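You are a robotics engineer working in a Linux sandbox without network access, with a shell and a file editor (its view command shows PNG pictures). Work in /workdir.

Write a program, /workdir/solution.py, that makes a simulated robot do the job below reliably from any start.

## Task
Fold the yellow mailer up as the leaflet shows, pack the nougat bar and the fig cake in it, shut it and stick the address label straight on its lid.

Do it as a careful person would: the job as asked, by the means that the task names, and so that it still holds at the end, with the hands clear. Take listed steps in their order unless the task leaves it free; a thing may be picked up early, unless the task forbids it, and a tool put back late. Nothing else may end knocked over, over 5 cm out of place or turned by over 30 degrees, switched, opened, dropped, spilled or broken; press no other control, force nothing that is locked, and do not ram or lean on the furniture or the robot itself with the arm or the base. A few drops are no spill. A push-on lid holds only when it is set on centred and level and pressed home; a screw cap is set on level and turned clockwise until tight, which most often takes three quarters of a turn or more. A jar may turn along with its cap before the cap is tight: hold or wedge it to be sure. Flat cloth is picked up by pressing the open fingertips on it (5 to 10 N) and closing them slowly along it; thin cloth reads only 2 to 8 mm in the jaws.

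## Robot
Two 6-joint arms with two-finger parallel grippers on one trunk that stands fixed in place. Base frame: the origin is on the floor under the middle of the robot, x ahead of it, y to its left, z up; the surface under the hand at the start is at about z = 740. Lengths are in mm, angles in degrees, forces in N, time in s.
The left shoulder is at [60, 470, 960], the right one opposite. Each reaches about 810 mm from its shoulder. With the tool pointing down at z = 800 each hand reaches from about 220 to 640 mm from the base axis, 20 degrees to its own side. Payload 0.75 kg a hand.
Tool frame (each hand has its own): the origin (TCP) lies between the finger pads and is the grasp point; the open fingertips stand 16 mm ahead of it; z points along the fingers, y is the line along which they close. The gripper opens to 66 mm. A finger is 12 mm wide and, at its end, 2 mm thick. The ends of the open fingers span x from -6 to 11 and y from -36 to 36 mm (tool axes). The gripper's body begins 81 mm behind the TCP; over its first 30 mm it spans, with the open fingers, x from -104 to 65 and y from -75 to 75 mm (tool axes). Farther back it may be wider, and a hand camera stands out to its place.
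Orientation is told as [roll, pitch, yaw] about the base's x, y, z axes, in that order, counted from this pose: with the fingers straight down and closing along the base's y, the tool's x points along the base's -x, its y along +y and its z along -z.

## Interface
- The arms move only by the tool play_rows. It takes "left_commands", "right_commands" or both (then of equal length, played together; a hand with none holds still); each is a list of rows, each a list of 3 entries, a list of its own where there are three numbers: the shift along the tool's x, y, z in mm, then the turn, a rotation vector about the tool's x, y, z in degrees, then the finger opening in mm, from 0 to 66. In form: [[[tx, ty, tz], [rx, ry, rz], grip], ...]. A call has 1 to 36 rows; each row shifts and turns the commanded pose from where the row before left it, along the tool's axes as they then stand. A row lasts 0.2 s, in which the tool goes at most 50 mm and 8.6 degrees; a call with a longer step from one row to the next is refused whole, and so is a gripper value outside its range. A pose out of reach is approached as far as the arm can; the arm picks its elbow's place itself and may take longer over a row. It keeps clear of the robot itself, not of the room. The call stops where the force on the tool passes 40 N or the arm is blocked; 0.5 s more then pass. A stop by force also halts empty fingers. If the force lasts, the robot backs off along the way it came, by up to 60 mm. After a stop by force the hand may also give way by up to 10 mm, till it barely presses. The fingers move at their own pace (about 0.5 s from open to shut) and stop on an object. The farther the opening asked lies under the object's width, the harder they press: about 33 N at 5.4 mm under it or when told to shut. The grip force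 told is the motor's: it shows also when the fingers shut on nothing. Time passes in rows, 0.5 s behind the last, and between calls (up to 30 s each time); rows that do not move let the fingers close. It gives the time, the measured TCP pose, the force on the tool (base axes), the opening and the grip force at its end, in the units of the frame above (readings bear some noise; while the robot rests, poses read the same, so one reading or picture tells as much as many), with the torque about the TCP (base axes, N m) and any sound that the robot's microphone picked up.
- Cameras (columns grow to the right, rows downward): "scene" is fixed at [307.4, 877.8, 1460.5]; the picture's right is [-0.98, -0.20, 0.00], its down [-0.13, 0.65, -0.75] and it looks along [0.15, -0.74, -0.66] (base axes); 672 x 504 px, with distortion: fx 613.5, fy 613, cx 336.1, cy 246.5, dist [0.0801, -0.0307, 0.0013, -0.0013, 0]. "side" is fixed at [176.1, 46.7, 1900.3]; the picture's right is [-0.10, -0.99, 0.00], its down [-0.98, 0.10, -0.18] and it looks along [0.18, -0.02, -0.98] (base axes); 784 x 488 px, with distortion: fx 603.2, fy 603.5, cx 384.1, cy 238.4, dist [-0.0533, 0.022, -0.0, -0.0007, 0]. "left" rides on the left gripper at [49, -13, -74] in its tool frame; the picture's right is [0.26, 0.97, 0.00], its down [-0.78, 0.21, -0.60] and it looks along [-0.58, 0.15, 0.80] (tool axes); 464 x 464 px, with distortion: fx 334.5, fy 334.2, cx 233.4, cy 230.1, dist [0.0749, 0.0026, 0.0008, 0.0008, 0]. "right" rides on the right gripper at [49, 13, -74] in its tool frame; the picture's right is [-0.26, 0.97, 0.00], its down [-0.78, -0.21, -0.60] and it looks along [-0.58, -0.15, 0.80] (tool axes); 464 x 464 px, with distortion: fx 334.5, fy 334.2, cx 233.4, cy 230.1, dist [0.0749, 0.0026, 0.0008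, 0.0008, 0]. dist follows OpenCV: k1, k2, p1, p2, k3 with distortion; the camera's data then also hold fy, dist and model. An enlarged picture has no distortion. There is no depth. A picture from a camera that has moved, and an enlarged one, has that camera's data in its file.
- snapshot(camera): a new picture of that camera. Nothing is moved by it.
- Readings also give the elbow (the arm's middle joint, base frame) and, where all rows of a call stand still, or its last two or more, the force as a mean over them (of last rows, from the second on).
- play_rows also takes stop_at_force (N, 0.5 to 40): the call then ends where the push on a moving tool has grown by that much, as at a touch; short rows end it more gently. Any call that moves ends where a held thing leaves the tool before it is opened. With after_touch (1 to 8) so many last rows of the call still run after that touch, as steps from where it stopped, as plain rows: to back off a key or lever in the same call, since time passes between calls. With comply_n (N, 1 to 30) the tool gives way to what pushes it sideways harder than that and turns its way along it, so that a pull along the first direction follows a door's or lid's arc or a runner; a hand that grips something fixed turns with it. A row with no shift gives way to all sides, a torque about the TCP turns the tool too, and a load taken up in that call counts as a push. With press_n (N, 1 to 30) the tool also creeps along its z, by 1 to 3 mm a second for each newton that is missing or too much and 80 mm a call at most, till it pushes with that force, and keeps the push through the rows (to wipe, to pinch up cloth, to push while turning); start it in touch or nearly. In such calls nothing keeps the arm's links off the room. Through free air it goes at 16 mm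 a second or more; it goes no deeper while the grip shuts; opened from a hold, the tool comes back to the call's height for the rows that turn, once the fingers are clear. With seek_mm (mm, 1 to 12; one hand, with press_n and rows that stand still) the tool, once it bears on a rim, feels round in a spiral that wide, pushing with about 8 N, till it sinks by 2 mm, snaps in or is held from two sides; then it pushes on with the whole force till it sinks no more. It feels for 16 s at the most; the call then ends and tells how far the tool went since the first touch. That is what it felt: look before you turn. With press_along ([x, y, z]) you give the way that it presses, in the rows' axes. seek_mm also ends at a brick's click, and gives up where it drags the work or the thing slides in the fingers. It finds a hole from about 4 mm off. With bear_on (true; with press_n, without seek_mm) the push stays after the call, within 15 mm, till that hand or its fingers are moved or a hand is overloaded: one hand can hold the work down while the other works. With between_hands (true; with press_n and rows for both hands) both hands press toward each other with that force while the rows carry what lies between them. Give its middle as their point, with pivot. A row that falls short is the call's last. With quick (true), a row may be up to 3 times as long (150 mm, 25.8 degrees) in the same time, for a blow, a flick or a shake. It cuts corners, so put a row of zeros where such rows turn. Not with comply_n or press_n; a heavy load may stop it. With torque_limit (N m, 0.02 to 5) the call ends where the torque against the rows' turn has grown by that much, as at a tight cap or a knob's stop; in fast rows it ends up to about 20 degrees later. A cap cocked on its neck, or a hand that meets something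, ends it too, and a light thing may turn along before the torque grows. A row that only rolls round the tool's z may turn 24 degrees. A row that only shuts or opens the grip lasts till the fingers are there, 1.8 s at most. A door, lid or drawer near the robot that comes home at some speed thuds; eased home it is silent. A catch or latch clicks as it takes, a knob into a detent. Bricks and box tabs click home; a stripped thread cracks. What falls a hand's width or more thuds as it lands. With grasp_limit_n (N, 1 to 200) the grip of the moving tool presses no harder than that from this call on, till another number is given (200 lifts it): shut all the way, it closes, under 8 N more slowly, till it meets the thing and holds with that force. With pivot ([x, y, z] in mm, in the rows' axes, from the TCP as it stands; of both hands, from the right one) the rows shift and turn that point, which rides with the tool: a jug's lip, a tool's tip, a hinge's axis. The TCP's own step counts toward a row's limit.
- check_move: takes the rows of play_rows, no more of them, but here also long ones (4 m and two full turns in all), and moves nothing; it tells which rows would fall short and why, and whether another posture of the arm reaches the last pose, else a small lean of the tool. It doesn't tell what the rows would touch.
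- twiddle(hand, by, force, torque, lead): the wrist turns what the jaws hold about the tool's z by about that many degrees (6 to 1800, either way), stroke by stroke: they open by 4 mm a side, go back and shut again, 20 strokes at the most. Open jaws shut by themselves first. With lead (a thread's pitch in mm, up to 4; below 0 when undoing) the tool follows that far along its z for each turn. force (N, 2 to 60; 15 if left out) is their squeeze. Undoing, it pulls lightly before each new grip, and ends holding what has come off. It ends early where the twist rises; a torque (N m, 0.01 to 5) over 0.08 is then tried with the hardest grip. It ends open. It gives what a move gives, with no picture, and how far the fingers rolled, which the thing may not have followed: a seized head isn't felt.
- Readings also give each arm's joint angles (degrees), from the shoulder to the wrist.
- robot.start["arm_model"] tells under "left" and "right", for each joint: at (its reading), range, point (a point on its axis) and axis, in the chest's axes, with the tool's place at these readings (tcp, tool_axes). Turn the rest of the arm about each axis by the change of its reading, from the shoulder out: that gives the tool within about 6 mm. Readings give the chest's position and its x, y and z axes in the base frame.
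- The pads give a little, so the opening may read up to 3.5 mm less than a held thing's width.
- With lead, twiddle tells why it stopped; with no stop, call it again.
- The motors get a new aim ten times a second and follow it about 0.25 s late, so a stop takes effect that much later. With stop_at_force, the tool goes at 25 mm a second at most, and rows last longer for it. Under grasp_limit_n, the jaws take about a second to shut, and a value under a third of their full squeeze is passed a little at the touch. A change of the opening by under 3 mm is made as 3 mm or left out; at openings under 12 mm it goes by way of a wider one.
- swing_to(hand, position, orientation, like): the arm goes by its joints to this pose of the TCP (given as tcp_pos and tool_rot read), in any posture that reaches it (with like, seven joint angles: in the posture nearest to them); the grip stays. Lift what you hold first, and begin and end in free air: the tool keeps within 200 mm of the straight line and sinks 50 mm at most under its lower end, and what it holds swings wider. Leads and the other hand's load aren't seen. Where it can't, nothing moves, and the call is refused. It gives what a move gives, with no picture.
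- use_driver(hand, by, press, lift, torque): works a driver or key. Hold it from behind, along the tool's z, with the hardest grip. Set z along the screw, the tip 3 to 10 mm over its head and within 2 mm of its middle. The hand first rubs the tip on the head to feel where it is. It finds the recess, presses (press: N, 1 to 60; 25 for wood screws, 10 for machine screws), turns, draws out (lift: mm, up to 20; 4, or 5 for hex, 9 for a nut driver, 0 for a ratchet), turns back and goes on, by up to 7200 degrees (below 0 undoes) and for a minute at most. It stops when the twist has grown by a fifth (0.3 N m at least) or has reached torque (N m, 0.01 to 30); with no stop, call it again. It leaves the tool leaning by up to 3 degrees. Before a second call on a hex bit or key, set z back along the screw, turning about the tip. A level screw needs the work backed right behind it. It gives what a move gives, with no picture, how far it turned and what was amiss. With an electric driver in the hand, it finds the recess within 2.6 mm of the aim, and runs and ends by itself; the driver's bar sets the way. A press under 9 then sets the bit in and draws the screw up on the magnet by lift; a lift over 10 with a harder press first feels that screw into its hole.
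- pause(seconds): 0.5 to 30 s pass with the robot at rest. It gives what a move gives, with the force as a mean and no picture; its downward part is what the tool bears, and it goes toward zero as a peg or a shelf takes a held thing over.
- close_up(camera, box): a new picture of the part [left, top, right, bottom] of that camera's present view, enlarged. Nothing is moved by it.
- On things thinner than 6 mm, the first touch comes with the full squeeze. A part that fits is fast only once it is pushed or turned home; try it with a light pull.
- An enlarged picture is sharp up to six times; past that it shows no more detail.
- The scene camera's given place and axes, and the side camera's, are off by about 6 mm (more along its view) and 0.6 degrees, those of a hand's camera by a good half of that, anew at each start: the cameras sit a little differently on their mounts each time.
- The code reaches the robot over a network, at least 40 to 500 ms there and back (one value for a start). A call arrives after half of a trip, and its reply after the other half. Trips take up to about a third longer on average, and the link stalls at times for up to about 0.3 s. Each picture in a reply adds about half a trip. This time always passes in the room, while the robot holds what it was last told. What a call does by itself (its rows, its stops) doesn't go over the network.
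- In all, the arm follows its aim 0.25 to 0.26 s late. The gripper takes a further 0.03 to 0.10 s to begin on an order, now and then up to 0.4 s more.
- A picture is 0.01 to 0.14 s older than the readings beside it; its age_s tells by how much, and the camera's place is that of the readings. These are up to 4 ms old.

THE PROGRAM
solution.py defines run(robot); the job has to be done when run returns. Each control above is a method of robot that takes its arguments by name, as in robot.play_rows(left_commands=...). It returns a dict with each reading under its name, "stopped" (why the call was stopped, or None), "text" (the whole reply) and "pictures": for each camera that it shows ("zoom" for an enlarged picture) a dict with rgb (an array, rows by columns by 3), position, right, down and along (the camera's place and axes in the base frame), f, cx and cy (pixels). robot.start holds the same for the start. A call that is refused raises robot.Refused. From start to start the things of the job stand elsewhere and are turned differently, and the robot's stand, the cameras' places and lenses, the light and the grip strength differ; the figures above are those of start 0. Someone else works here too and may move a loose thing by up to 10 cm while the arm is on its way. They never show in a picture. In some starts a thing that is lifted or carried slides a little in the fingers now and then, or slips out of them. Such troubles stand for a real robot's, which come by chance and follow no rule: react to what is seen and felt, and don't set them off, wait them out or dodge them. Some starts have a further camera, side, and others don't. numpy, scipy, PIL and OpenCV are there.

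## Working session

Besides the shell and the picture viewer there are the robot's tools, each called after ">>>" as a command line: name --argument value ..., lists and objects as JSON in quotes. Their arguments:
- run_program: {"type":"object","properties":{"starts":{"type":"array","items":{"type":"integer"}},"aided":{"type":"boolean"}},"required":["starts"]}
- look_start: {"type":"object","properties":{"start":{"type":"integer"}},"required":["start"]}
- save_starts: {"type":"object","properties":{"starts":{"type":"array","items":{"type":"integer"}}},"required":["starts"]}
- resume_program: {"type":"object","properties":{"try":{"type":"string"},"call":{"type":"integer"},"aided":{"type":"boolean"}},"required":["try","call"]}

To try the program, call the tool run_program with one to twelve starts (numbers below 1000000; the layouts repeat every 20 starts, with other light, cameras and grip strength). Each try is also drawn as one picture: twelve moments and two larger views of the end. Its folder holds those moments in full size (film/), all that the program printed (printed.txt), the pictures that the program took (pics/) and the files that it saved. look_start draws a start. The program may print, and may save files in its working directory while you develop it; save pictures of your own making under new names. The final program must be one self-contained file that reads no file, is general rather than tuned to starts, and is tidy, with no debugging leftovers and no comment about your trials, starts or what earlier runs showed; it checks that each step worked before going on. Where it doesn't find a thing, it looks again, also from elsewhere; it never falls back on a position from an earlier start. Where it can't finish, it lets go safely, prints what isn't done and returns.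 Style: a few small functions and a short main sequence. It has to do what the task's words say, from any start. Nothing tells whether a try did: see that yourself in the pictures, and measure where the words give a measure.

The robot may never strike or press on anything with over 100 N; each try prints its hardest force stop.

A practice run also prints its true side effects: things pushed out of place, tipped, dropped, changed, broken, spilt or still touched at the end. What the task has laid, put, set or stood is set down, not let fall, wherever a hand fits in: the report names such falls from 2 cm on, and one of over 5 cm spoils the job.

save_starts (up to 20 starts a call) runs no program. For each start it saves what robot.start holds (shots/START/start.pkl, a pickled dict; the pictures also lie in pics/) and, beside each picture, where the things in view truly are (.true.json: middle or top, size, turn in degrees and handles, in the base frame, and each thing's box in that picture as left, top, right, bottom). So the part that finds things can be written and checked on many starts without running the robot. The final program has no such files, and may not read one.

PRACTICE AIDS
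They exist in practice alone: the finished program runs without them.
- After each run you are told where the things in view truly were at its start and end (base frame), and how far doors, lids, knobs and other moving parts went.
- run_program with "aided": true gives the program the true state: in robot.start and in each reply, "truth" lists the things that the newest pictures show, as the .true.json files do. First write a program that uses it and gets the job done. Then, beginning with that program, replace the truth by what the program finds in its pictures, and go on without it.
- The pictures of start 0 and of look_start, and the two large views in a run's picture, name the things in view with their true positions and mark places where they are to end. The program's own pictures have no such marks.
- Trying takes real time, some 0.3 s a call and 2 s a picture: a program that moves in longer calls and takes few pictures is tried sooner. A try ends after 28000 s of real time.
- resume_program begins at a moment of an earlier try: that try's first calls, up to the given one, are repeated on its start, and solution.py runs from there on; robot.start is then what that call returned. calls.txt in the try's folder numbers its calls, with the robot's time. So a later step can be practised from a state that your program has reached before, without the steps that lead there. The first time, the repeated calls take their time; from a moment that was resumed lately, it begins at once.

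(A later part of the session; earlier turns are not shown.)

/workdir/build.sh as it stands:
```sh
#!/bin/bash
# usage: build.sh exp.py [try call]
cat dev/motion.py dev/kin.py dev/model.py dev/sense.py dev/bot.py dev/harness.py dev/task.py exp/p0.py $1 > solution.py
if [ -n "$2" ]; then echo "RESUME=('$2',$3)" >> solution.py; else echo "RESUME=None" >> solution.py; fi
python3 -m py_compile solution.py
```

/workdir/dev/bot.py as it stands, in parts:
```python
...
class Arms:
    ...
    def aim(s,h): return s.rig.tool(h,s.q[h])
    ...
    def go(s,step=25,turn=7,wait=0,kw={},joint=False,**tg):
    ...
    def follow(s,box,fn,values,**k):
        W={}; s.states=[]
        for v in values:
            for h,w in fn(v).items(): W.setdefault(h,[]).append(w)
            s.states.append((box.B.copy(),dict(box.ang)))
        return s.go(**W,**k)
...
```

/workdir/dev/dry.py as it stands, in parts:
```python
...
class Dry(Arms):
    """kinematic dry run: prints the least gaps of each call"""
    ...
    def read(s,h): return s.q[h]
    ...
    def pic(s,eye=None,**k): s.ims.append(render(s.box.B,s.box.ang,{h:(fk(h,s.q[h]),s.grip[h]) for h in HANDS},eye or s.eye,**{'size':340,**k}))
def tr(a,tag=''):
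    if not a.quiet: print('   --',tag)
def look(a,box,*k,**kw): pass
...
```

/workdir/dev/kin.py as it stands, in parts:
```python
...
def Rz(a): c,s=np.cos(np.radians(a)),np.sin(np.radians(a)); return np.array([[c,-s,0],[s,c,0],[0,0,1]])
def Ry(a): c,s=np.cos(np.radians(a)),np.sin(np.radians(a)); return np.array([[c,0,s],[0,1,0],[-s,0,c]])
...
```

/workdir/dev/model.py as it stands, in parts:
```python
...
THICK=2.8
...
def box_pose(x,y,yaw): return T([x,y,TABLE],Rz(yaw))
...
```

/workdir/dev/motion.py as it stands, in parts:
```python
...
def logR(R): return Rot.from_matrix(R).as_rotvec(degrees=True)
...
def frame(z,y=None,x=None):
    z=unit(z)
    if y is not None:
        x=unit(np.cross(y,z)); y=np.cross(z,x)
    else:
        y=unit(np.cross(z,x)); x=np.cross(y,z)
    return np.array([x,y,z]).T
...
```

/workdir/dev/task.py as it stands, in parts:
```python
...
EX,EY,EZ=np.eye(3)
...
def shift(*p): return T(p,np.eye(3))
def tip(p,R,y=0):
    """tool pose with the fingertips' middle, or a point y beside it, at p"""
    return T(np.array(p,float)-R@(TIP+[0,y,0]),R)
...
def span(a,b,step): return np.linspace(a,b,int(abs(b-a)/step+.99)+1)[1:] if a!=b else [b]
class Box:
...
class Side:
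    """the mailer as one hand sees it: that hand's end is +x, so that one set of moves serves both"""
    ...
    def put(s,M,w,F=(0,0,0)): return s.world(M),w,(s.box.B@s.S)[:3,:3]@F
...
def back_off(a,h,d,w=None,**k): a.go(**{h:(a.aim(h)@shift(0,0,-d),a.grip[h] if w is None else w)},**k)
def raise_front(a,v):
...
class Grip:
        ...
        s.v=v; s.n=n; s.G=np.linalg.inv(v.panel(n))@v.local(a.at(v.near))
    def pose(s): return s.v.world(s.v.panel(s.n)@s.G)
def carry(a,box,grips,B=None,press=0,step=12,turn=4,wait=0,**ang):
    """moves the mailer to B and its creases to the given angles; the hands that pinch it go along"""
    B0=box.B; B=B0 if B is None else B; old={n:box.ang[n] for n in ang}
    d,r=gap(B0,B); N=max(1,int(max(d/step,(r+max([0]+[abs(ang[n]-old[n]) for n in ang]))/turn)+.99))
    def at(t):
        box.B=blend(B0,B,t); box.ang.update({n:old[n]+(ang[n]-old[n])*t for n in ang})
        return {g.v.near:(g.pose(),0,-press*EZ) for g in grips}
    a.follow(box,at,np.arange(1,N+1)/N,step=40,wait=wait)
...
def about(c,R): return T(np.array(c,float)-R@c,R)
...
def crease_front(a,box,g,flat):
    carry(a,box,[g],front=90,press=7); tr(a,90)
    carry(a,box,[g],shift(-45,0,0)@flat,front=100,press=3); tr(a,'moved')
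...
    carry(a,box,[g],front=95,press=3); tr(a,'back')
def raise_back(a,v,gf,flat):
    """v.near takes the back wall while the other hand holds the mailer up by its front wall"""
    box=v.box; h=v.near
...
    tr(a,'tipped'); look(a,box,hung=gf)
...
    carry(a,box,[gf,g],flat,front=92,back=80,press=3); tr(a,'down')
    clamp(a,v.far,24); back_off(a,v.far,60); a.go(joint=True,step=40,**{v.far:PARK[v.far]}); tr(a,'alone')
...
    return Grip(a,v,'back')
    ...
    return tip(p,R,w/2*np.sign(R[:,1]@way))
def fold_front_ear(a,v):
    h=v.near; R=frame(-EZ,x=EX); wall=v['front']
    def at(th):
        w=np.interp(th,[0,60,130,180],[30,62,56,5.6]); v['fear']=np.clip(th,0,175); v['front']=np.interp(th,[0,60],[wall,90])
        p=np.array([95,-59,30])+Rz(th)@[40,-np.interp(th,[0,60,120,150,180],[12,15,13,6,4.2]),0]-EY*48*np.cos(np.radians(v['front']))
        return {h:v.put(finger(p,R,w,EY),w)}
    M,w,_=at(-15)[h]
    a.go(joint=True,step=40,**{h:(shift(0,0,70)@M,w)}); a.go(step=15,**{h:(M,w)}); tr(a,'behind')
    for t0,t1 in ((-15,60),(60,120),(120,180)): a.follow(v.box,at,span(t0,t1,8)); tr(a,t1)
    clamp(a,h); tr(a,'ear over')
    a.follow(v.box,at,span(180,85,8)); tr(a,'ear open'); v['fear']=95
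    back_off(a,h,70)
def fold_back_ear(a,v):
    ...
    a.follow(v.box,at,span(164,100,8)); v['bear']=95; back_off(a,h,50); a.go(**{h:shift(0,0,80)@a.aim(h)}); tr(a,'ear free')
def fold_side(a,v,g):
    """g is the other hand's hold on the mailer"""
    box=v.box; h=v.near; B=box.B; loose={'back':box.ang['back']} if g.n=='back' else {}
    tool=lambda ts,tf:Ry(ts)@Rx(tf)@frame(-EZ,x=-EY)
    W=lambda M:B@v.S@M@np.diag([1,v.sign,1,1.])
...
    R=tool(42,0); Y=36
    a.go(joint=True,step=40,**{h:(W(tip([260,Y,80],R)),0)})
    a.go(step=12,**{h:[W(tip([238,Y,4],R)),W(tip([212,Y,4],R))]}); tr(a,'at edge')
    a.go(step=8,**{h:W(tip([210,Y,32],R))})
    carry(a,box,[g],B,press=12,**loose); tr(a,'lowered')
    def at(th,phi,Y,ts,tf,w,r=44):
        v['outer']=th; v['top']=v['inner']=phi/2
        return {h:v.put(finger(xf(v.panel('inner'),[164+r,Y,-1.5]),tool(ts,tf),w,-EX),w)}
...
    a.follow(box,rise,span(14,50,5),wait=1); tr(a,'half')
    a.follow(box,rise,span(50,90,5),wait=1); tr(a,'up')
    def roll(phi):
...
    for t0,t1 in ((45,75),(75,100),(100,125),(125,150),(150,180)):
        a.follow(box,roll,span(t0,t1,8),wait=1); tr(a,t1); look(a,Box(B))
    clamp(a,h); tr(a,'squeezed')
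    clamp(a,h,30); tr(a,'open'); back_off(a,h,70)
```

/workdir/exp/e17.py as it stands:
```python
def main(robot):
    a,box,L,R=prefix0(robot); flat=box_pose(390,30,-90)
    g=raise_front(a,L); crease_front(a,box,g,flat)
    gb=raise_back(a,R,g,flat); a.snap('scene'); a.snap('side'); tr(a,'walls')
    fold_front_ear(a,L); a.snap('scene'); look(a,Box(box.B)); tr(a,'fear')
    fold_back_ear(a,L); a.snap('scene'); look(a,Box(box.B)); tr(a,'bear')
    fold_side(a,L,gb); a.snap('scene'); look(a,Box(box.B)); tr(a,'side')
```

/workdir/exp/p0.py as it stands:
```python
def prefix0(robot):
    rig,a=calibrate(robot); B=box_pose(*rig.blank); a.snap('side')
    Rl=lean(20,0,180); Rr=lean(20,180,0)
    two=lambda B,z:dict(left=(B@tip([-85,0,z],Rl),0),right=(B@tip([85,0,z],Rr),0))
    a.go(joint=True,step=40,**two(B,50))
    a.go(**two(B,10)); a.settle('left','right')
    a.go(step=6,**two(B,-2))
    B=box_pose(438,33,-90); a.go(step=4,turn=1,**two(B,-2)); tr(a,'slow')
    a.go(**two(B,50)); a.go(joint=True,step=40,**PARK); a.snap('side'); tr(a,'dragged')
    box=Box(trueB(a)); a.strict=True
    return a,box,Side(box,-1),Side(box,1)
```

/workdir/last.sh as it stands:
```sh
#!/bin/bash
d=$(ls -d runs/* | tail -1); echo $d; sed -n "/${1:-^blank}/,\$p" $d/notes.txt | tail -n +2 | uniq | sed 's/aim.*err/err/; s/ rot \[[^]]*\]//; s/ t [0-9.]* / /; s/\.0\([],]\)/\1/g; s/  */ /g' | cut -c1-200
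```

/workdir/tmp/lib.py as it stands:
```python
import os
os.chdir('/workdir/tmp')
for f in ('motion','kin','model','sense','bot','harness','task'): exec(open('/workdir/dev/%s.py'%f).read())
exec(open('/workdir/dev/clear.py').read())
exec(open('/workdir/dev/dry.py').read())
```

```bash
cd /workdir; ./last.sh '^walls'
```

```text
runs/033_start11
 r # 90 err [-3.4 2.6 -1.2] F [-10.6 -2.7 16.8] w 2.0
behind # 92 ([447, 34, 742], -90, 0) back=89 outerR=1 fearR=-1 wingR=1 fearL=-1 
 l # 92 err [ 1.1 0.9 -1.4] F [-0.3 -1.1 4. ] w 29.9
60 # 93 ([453, 34, 743], -92, 1) back=89 outerR=1 fearR=-1 wingR=1 outerL=-4 topL=3 fearL=11 
 l # 93 err [ 0.9 5.5 -2.3] F [-13.1 13.3 6.1] w 61.2
120 # 94 ([464, 26, 741], -94, 0) front=129 back=90 outerR=1 fearR=-1 wingR=1 topL=1 
 l # 94 err [ 1. 2.4 -0.9] F [-10.2 10.9 3.7] w 57.5
180 # 95 ([463, 26, 742], -93, 0) front=92 back=90 outerR=1 fearR=-1 wingR=1 topL=1 
 l # 95 err [ 1.2 1.4 -1.2] F [-3.2 5.1 2. ] w 5.1
ear over # 96 ([463, 26, 742], -93, 0) front=89 back=90 outerR=1 fearR=-1 wingR=1 topL=1 
 l # 96 err [ 1. 1.2 -1.3] F [-3.6 4.8 2.1] w 0.0
ear open # 97 ([466, 29, 742], -95, 0) front=113 back=91 fearR=-1 wingR=1 topL=1 fearL=2 
 l # 97 err [ 0.4 -1.4 -0.4] F [ 6.7 -10.7 -4.2] w 59.2
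look moved [ 7. 15. 0.] [ 0. 0. -3.]
fear # 100 ([461, 27, 742], -93, 0) back=90 fearR=-1 wingR=1 topL=1 fearL=1 
 l # 100 err [ 1.8 0.9 -0.2] F [-0.2 0.1 -5.7] w 59.5
behind # 102 ([460, 26, 742], -92, 0) back=90 wingR=1 topL=1 bearL=5 
 l # 102 err [ 1.5 0.9 -2.5] F [-9.7 4.2 5.6] w 0.0
ear over # 103 ([457, 25, 742], -90, 0) back=90 wingR=1 topL=1 bearL=140 fearL=1 
 l # 103 err [ 0.5 -0.6 -3.5] F [-7.2 6.8 6.4] w 0.0
ear free # 106 ([457, 25, 742], -90, 0) back=90 fearR=-1 wingR=1 topL=1 bearL=72 
 l # 106 err [ 2.4 0.4 -0.6] F [ 7.9 -2.8 -5.7] w 0.0
look moved [ 9. 11. 0.] [0. 0. 0.]
bear # 108 ([457, 25, 742], -90, 0) back=90 fearR=-1 wingR=1 topL=1 bearL=72 
 l # 108 err [ 2.4 0.4 -0.6] F [ 7.9 -2.8 -5.7] w 0.0
tipped # 109 ([440, 34, 759], -90, 17) back=76 wingR=1 topL=1 bearL=72 
 r # 109 err [-0.9 0.3 -6.5] F [11.1 4.6 -6.9] w 2.0
at edge # 111 ([440, 33, 760], -90, 18) back=76 fearR=-1 wingR=1 bearL=72 
 l # 111 err [ 3.5 3.6 -1.8] F [-8.6 6.4 5.5] w 0.0
lowered # 113 ([438, 30, 742], -88, 0) back=85 fearR=-1 wingR=1 outerL=2 topL=14 innerL=13 bearL=72 
 r # 113 err [-2.3 -1. -1.3] F [-15.7 -12. 23.3] w 2.0
half # 114 ([440, 32, 742], -88, 0) back=86 wingR=1 topL=16 innerL=-1 bearL=72 
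 l # 114 err [ 1.6 -0.5 0.3] F [ 1.3 1. -6.3] w 0.0
up # 115 ([440, 32, 742], -88, 0) back=86 wingR=1 topL=16 bearL=72 
 l # 115 err [ 2.4 -0. 0.2] F [-5.3 4.9 2.5] w 59.8
75 # 116 ([440, 32, 742], -88, 0) front=72 back=86 wingR=1 topL=16 bearL=72 
 l # 116 err [ 0.6 0.7 -2.1] F [ 2.2 -0.2 3.8] w 57.1
look moved [ 2. -6. 0.] [0. 0. 2.]
100 # 118 ([440, 32, 742], -88, 0) front=72 back=86 wingR=1 topL=16 bearL=72 
 l # 118 err [ 0.7 0.3 -1.3] F [-6.5 7.5 2.8] w 54.1
look moved [ 2. -6. 0.] [0. 0. 2.]
125 # 120 ([440, 32, 742], -88, 0) front=72 back=86 wingR=1 topL=16 innerL=-1 bearL=72 
 l # 120 err [ 1.2 1. -1.2] F [-6. 8. 4.] w 42.8
look moved [ 2. -6. 0.] [0. 0. 2.]
150 # 122 ([440, 32, 742], -88, 0) front=72 back=86 wingR=1 topL=16 innerL=-1 bearL=72 
 l # 122 err [ 1.5 1.3 -1.4] F [-5.5 7.1 2.8] w 29.2
look moved [ 2. -6. 0.] [0. 0. 2.]
180 # 124 ([440, 32, 742], -88, 0) front=72 back=86 wingR=1 topL=16 innerL=-1 bearL=72 
 l # 124 err [ 0.4 2.2 -3.9] F [ 5.7 -7.2 -4.5] w 11.6
look moved [ 2. -6. 0.] [0. 0. 2.]
squeezed # 126 ([440, 32, 742], -88, 0) front=72 back=86 wingR=1 topL=16 innerL=-1 bearL=72 
 l # 126 err [ 0.8 2.5 -3.6] F [ 2.7 -3.9 -4.5] w 0.0
open # 127 ([440, 32, 742], -88, 0) front=72 back=86 wingR=1 topL=16 innerL=-1 bearL=72 
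 l # 127 err [ 0.6 2.4 -3.1] F [ 0.9 -1.7 -4.8] w 29.9
look moved [ 2. -6. 0.] [-0. -0. 2.]
side # 130 ([440, 32, 742], -88, 0) back=86 wingR=1 topL=16 bearL=72 
 l # 130 err [ 0.9 1.4 -2.6] F [ 7. -8.9 -4.4] w 29.9
```

```bash
cd /workdir
python3 - <<'E'
s=open('dev/task.py').read()
i=s.index("def fold_front_ear"); j=s.index("def fold_side")
s=s[:i]+'''def fold_ear(a,v,g,n):
    h=v.near; e=1 if n=='bear' else -1; g.update(a); t=np.radians(v['back' if e>0 else 'front']); F=np.diag([1,e,1])
    def at(th):
        v[n]=np.clip(th,0,178); wall=np.pi/2+(t-np.pi/2)*np.interp(th,[0,60,120,170],[1,.5,.5,1.3])
        R=Rz(e*np.interp(th,[0,90,160],[5,-8,-22]))@Ry(63)@frame(-EZ,x=EX); z=np.interp(th,[0,90],[19,23])
        p=[95,59-THICK/2+z*np.cos(wall),z]+Rz(-th)@[np.interp(th,[0,90,160],[42,40,36]),np.interp(th,[0,30,60,90,120,160],[10,6,5,5,5,4]),0]
        return {h:v.put(tip(F@p,R),0)}
    M,w,_=at(-18)[h]
    a.go(joint=True,step=40,**{h:(shift(0,0,50)@M@shift(0,0,-70),w)}); a.go(step=15,**{h:[M@shift(0,0,-40),M]}); tr(a,'behind')
    for t0,t1 in ((-18,50),(50,120),(120,178)): a.follow(v.box,at,span(t0,t1,8),wait=1); tr(a,t1); g.update(a)
    a.follow(v.box,at,span(178,80,6)); v[n]=90; back_off(a,h,60); a.go(**{h:shift(0,0,40)@a.aim(h)}); tr(a,'ear free')
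'''+s[j:]
s=s.replace("""    def pose(s): return""","""    def update(s,a):
        \"\"\"the mailer, flat on the table, is where this hand has got to\"\"\"
        A,M=s.pose(),a.at(s.v.near); B=s.v.box.B; turn=logR(M[:3,:3]@A[:3,:3].T)[2]
        s.v.box.B=shift(*(M-A)[:2,3],0)@about(A[:3,3],Rz(turn))@B
    def pose(s): return""")
s=s.replace("box=v.box; h=v.near; B=box.B; loose","g.update(a); box=v.box; h=v.near; B=box.B; loose")
s=s.replace("carry(a,box,[g],B,press=12,**loose); tr(a,'lowered')","carry(a,box,[g],B,press=12,**loose); tr(a,'lowered'); g.update(a)")
s=s.replace("tr(a,'half')\n    a.follow(box,rise,span(50,90,5),wait=1); tr(a,'up')","tr(a,'half'); look(a,Box(B)); g.update(a)\n    a.follow(box,rise,span(50,90,5),wait=1); tr(a,'up'); look(a,Box(B)); g.update(a)")
open('dev/task.py','w').write(s)
s=open('exp/e17.py').read()
s=s.replace("fold_front_ear(a,L)","fold_ear(a,L,gb,'fear')").replace("fold_back_ear(a,L)","fold_ear(a,L,gb,'bear')")
open('exp/e17.py','w').write(s)
E
cat > tmp/t.py <<'E'
exec(open('/workdir/tmp/lib.py').read())
box=Box(box_pose(425,30,-90)); a=Dry(box); L=Side(box,-1); R=Side(box,1); a.quiet=True; flat=box_pose(390,30,-90)
g=raise_front(a,L);  crease_front(a,box,g,flat);  gb=raise_back(a,R,g,flat); a.pic(); a.quiet=False; box.ang['front']=74
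fold_ear(a,L,gb,'fear'); a.pic(); fold_ear(a,L,gb,'bear'); a.pic()
E
python3 tmp/t.py | cut -c1-200;  ./build.sh exp/e17.py 032_start11 90
```

```text
#33 n13 L[ 11  23 133  93  59 -153] z86 
#34 n8 L[ 22  41 125 109  57 -165] z4 L:fearL/finger+1:3
   -- behind
#35 n9 L[ 19  45 108  91  59 -150] z4 L:fearL/finger+1:-1
   -- 50
#36 n9 L[ 23  51  92  80  64 -138] z6 L:fearL/finger+1:-1 L:innerL/cam:4 L:fearL/finger-1:2 L:bearL/rail:6 L:wingL/rail:5
   -- 120
#37 n8 L[ 27  51  91  76  66 -138] z8 L:innerL/cam:5 L:bearL/rail:-1 L:fearL/finger-1:-1 L:wingL/rail:-1 L:topL/cam:5 L:front/finger-1:1 L:outerL/cam:5
   -- 178
#38 n17 L[ 20  48 100  86  60 -144] z7 L:front/finger-1:4 L:outerL/cam:5 L:topL/cam:5 L:innerL/cam:5 L:bearL/rail:-1 L:fearL/finger-1:0 L:wingL/rail:-1 L:fearL/finger+1:0
#39 n3 L[ 13  43 104  79  64 -143] z17 
#40 n2 L[ 13  36 106  77  65 -138] z55 
   -- ear free
#41 n3 L[  7  47  80  69  73 -123] z78 
#42 n8 L[ 14  59  75  75  66 -128] z4 
   -- behind
#43 n9 L[ 17  50  96  89  57 -141] z4 L:bearL/finger-1:-1
   -- 50
#44 n9 L[ 25  47 103 111  47 -148] z6 L:bearL/finger-1:0 L:innerL/cam:4 L:bearL/finger+1:1
   -- 120
#45 n8 L[ 29  48  98 120  41 -148] z8 L:innerL/cam:5 L:bearL/finger+1:-1 L:topL/cam:5 L:outerL/cam:5 L:back/finger+1:-1 L:wingL/finger+1:-1 L:lid/finger+1:2
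   -- 178
#46 n17 L[ 20  48 101  98  53 -145] z7 L:back/finger+1:1 L:lid/finger+1:3 L:outerL/cam:5 L:topL/cam:5 L:bearL/finger+1:0 L:wingL/finger+1:-1 L:innerL/cam:5 L:bearL/finger-1:0
#47 n3 L[ 13  41 108  92  57 -145] z17 
#48 n2 L[ 13  35 109  89  57 -139] z55 
   -- ear free
```

```bash
cd /workdir && ls && wc -l dev/*.py exp/e17.py exp/p0.py
```

```text
__pycache__
build.sh
dev
exp
last.sh
notes.txt
pics
replay.sh
runs
shots
solution.py
start0
tmp
  146 dev/bot.py
   86 dev/clear.py
   46 dev/dry.py
   44 dev/harness.py
   31 dev/kin.py
   12 dev/lib0.py
  108 dev/model.py
   77 dev/motion.py
   69 dev/sense.py
  136 dev/task.py
   38 dev/task_old.py
    7 exp/e17.py
   11 exp/p0.py
  811 total
```

```bash
cd /workdir && cat dev/task.py
```

```text
TIP=np.array([2.5,0,14.5])
EX,EY,EZ=np.eye(3)
HAND={1:'right',-1:'left'}
def shift(*p): return T(p,np.eye(3))
def tip(p,R,y=0):
    """tool pose with the fingertips' middle, or a point y beside it, at p"""
    return T(np.array(p,float)-R@(TIP+[0,y,0]),R)
def lean(tilt,az,roll=0):
    """fingers point down, leaning by tilt toward azimuth az; roll 0: they close in the leaning plane"""
    return Rz(az)@Ry(-tilt)@frame(-EZ,y=EX)@Rz(roll)
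def polar(r,th,off=0): c,s=np.cos(np.radians(th)),np.sin(np.radians(th)); return np.array([r*c+off*s,0,r*s-off*c])
def ramp(tilt,skew=0): return Ry(tilt)@frame(-EZ,y=EX)@Ry(skew)
def pinch(x,y,heading,cam):
    """tool pose that takes the flat blank by its faces at x, y"""
    return tip([x,y,THICK/2],frame(Rz(heading)@EX,x=cam*Rz(heading)@EY))
def span(a,b,step): return np.linspace(a,b,int(abs(b-a)/step+.99)+1)[1:] if a!=b else [b]
class Box:
    def __init__(s,B): s.B=B; s.ang={n:0. for n in PANELS}
    def panel(s,n): return s.B@panel_frames(s.ang)[n]
class Side:
    """the mailer as one hand sees it: that hand's end is +x, so that one set of moves serves both"""
    def __init__(s,box,sign): s.box=box; s.sign=sign; s.S=np.diag([sign,1,1,1.]); s.near=HAND[sign]; s.far=HAND[-sign]
    def name(s,n): return n if n in PANELS else n+'RL'[s.sign<0]
    def __getitem__(s,n): return s.box.ang[s.name(n)]
    def __setitem__(s,n,v): s.box.ang[s.name(n)]=float(v)
    def panel(s,n): return s.S@panel_frames(s.box.ang)[s.name(n)]@s.S
    def crease(s,n,along=0):
        """frame on a crease: x out along the unfolded panel, z the way it folds"""
        par,pt,ax,_=PANELS[n if n in PANELS else n+'R']; ax=np.array([*ax,0.]); par=par.rstrip('R')
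        return s.panel(par)@T(np.array([*pt,THICK/2])+np.abs(ax)*along,np.c_[np.cross(EZ,ax),-ax,EZ])
    def world(s,M): return s.box.B@s.S@M@np.diag([1,s.sign,1,1.])
    def local(s,M): return np.linalg.inv(s.box.B@s.S)@M@np.diag([1,s.sign,1,1.])
    def put(s,M,w,F=(0,0,0)): return s.world(M),w,(s.box.B@s.S)[:3,:3]@F
def clamp(a,h,w=0): a.go(wait=3,**{h:(None,w,a.load[h])})
def back_off(a,h,d,w=None,**k): a.go(**{h:(a.aim(h)@shift(0,0,-d),a.grip[h] if w is None else w)},**k)
def raise_front(a,v):
    box=v.box; L,Hd=v.near,v.far; X=30; W=30
    H=v.crease('front',X); u=H[:3,0]
    hold=lambda z,F=0*EZ,y=8:v.put(tip([X,y,z],lean(31,0,90)),0,F)
    def corner(p,tilt,skew,yaw,w=W):
        R=Rz(yaw)@ramp(tilt,skew); return H@T(p-R@[-3,w/2,14.5],R)
    stand=lambda r,z,F=0*EZ:v.put(corner(np.array([r,0,z-1.4]),5,2,-8),W,F)
    def arc(k):
        th,r,N,Tn,tilt,skew,yaw,w=k; v['front']=th
        return {L:v.put(corner(polar(r,th,1.4),tilt,skew,yaw,w),w,H[:3,:3]@polar(-N,th,-Tn)),Hd:hold(3,(2+.6*N)*u-20*EZ,2)}
    a.go(joint=True,step=40,**{Hd:hold(35),L:stand(64.5,35)})
    a.go(**{Hd:hold(10),L:stand(64.5,8)}); a.settle(*HANDS,tries=2)
    a.go(step=4,**{Hd:[hold(3),hold(3,-20*EZ)],L:[stand(64.5,0),stand(64.5,0,-8*EZ)]}); tr(a,'down')
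    a.go(step=3,**{Hd:[hold(3,6*u-20*EZ),hold(3,6*u-20*EZ,-1.5)]}); tr(a,'drag')
    box.B=box.B@shift(*u*5)
    a.go(**{L:stand(59.5,0,-18*u-2*EZ),Hd:hold(3,13*u-20*EZ,2)}); tr(a,'load')
    a.follow(box,arc,[(3,59.5,18,1,5,2,-8,W),(6,59.5,18,2,5,2,-8,W),(6,59.5,18,1,5,-22,-8,W),(6,59.5,18,1,15,-22,12,W)],step=8,turn=4); tr(a,'rolled')
    a.follow(box,arc,[(15,59.5,12,4,22,-22,12,W),(22,59.5,8,6,22,-22,12,W),(30,59,8,6,22,-22,12,W),(40,58,6,6,22,-22,12,W),(50,56,5,6,22,-22,12,W),(60,52,4,6,22,-15,6,W),(72,45,0,6,18,-10,0,W)],step=8,turn=4); tr(a,'pushed')
    look(a,box)
    a.follow(box,arc,[(72,r,0,4,18,-10,0,w) for r,w in ((45,20),(34,12),(34,6),(34,2.8))],step=6)
    clamp(a,L); tr(a,'pinched')
    a.go(**{Hd:hold(12)}); back_off(a,Hd,130); a.go(joint=True,step=40,**{Hd:(PARK[Hd],66)})
    look(a,box); return Grip(a,v,'front')
class Grip:
    def __init__(s,a,v,n):
        s.v=v; s.n=n; s.G=np.linalg.inv(v.panel(n))@v.local(a.at(v.near))
    def update(s,a):
        """the mailer, flat on the table, is where this hand has got to"""
        A,M=s.pose(),a.at(s.v.near); B=s.v.box.B; turn=logR(M[:3,:3]@A[:3,:3].T)[2]
        s.v.box.B=shift(*(M-A)[:2,3],0)@about(A[:3,3],Rz(turn))@B
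    def pose(s): return s.v.world(s.v.panel(s.n)@s.G)
def carry(a,box,grips,B=None,press=0,step=12,turn=4,wait=0,**ang):
    """moves the mailer to B and its creases to the given angles; the hands that pinch it go along"""
    B0=box.B; B=B0 if B is None else B; old={n:box.ang[n] for n in ang}
    d,r=gap(B0,B); N=max(1,int(max(d/step,(r+max([0]+[abs(ang[n]-old[n]) for n in ang]))/turn)+.99))
    def at(t):
        box.B=blend(B0,B,t); box.ang.update({n:old[n]+(ang[n]-old[n])*t for n in ang})
        return {g.v.near:(g.pose(),0,-press*EZ) for g in grips}
    a.follow(box,at,np.arange(1,N+1)/N,step=40,wait=wait)
def tipped(B,deg,lift=0):
    c=np.array([0,-59,0.]); return shift(0,0,lift)@B@T(c-Rx(deg)@c,Rx(deg))
def about(c,R): return T(np.array(c,float)-R@c,R)
def sloped(B,dy,dz,deg,roll=0): return B@about([-62,0,0],Ry(-roll))@shift(0,dy,dz)@about([0,59,0],Rx(-deg))
def crease_front(a,box,g,flat):
    carry(a,box,[g],front=90,press=7); tr(a,90)
    carry(a,box,[g],shift(-45,0,0)@flat,front=100,press=3); tr(a,'moved')
    carry(a,box,[g],front=144,press=8,wait=1); tr(a,'over')
    carry(a,box,[g],front=95,press=3); tr(a,'back')
def raise_back(a,v,gf,flat):
    """v.near takes the back wall while the other hand holds the mailer up by its front wall"""
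    box=v.box; h=v.near
    for t in (8,16,25,37): carry(a,box,[gf],sloped(shift(0,-t*1.1,0)@flat,-t*2.3,225.5*np.sin(np.radians(t)),t,t*.4),front=np.interp(t,[0,37],[90,58]),step=20,turn=6)
    tr(a,'tipped'); look(a,box,hung=gf)
    v['back']=15; M=shift(0,0,-6)@v.panel('back')@pinch(80,89,214,1); v['back']=0
    a.go(joint=True,step=40,**{h:v.put(shift(0,0,30)@M@shift(0,0,-80),60)})
    a.go(**{h:[v.put(M@shift(0,0,-70),60),v.put(M,60)]},step=15); a.settle(h); tr(a,'around')
    v['back']=15; g=Grip(a,v,'back'); g.G=pinch(80,89,214,1); a.go(wait=3,**{h:(g.pose(),0)}); tr(a,'shut')
    carry(a,box,[gf,g],sloped(shift(0,-10,0)@flat,-55,85,15,5),front=75,back=45); tr(a,'half')
    carry(a,box,[gf,g],flat,front=92,back=80,press=3); tr(a,'down')
    clamp(a,v.far,24); back_off(a,v.far,60); a.go(joint=True,step=40,**{v.far:PARK[v.far]}); tr(a,'alone')
    carry(a,box,[g],back=108,press=8,wait=1); tr(a,'over')
    carry(a,box,[g],back=91,press=3); carry(a,box,[g],shift(65,0,0)@flat,press=3); carry(a,box,[g],press=12,wait=1); tr(a,'back'); look(a,box)
    return Grip(a,v,'back')
def finger(p,R,w,way):
    """tool pose with the tip of the finger that lies toward way at p"""
    return tip(p,R,w/2*np.sign(R[:,1]@way))
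def fold_ear(a,v,g,n):
    h=v.near; e=1 if n=='bear' else -1; g.update(a); t=np.radians(v['back' if e>0 else 'front']); F=np.diag([1,e,1])
    def at(th):
        v[n]=np.clip(th,0,178); wall=np.pi/2+(t-np.pi/2)*np.interp(th,[0,60,120,170],[1,.5,.5,1.3])
        R=Rz(e*np.interp(th,[0,90,160],[5,-8,-22]))@Ry(63)@frame(-EZ,x=EX); z=np.interp(th,[0,90],[19,23])
        p=[95,59-THICK/2+z*np.cos(wall),z]+Rz(-th)@[np.interp(th,[0,90,160],[42,40,36]),np.interp(th,[0,30,60,90,120,160],[10,6,5,5,5,4]),0]
        return {h:v.put(tip(F@p,R),0)}
    M,w,_=at(-18)[h]
    a.go(joint=True,step=40,**{h:(shift(0,0,50)@M@shift(0,0,-70),w)}); a.go(step=15,**{h:[M@shift(0,0,-40),M]}); tr(a,'behind')
    for t0,t1 in ((-18,50),(50,120),(120,178)): a.follow(v.box,at,span(t0,t1,8),wait=1); tr(a,t1); g.update(a)
    a.follow(v.box,at,span(178,80,6)); v[n]=90; back_off(a,h,60); a.go(**{h:shift(0,0,40)@a.aim(h)}); tr(a,'ear free')
def fold_side(a,v,g):
    """g is the other hand's hold on the mailer"""
    g.update(a); box=v.box; h=v.near; B=box.B; loose={'back':box.ang['back']} if g.n=='back' else {}
    tool=lambda ts,tf:Ry(ts)@Rx(tf)@frame(-EZ,x=-EY)
    W=lambda M:B@v.S@M@np.diag([1,v.sign,1,1.])
    carry(a,box,[g],tipped(B,20),press=2,wait=1,**{n:t-15 for n,t in loose.items()}); tr(a,'tipped')
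    R=tool(42,0); Y=36
    a.go(joint=True,step=40,**{h:(W(tip([260,Y,80],R)),0)})
    a.go(step=12,**{h:[W(tip([238,Y,4],R)),W(tip([212,Y,4],R))]}); tr(a,'at edge')
    a.go(step=8,**{h:W(tip([210,Y,32],R))})
    carry(a,box,[g],B,press=12,**loose); tr(a,'lowered'); g.update(a)
    def at(th,phi,Y,ts,tf,w,r=44):
        v['outer']=th; v['top']=v['inner']=phi/2
        return {h:v.put(finger(xf(v.panel('inner'),[164+r,Y,-1.5]),tool(ts,tf),w,-EX),w)}
    def rise(th): return at(th,th/2,np.interp(th,[15,70],[Y,-18]),np.interp(th,[30,90],[42,22]),np.interp(th,[60,90],[0,10]),np.interp(th,[60,90],[0,60]),np.interp(th,[15,45],[48,42]))
    a.follow(box,rise,span(14,50,5),wait=1); tr(a,'half'); look(a,Box(B)); g.update(a)
    a.follow(box,rise,span(50,90,5),wait=1); tr(a,'up'); look(a,Box(B)); g.update(a)
    def roll(phi):
        v['top']=v['inner']=phi/2; ts=np.interp(phi,[45,90,165],[22,22,0]); r=np.interp(phi,[110,180],[42,32]); X=xf(v.panel('inner'),[164+r,0,-1.5])[0]
        return at(90,phi,-18,ts,np.interp(phi,[45,130],[10,22]),np.clip((99.6+np.interp(phi,[45,75,90,170],[20,6,1,0])-X)/np.cos(np.radians(ts)),9,66),r)
    for t0,t1 in ((45,75),(75,100),(100,125),(125,150),(150,180)):
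        a.follow(box,roll,span(t0,t1,8),wait=1); tr(a,t1); look(a,Box(B))
    clamp(a,h); tr(a,'squeezed')
    clamp(a,h,30); tr(a,'open'); back_off(a,h,70)
```

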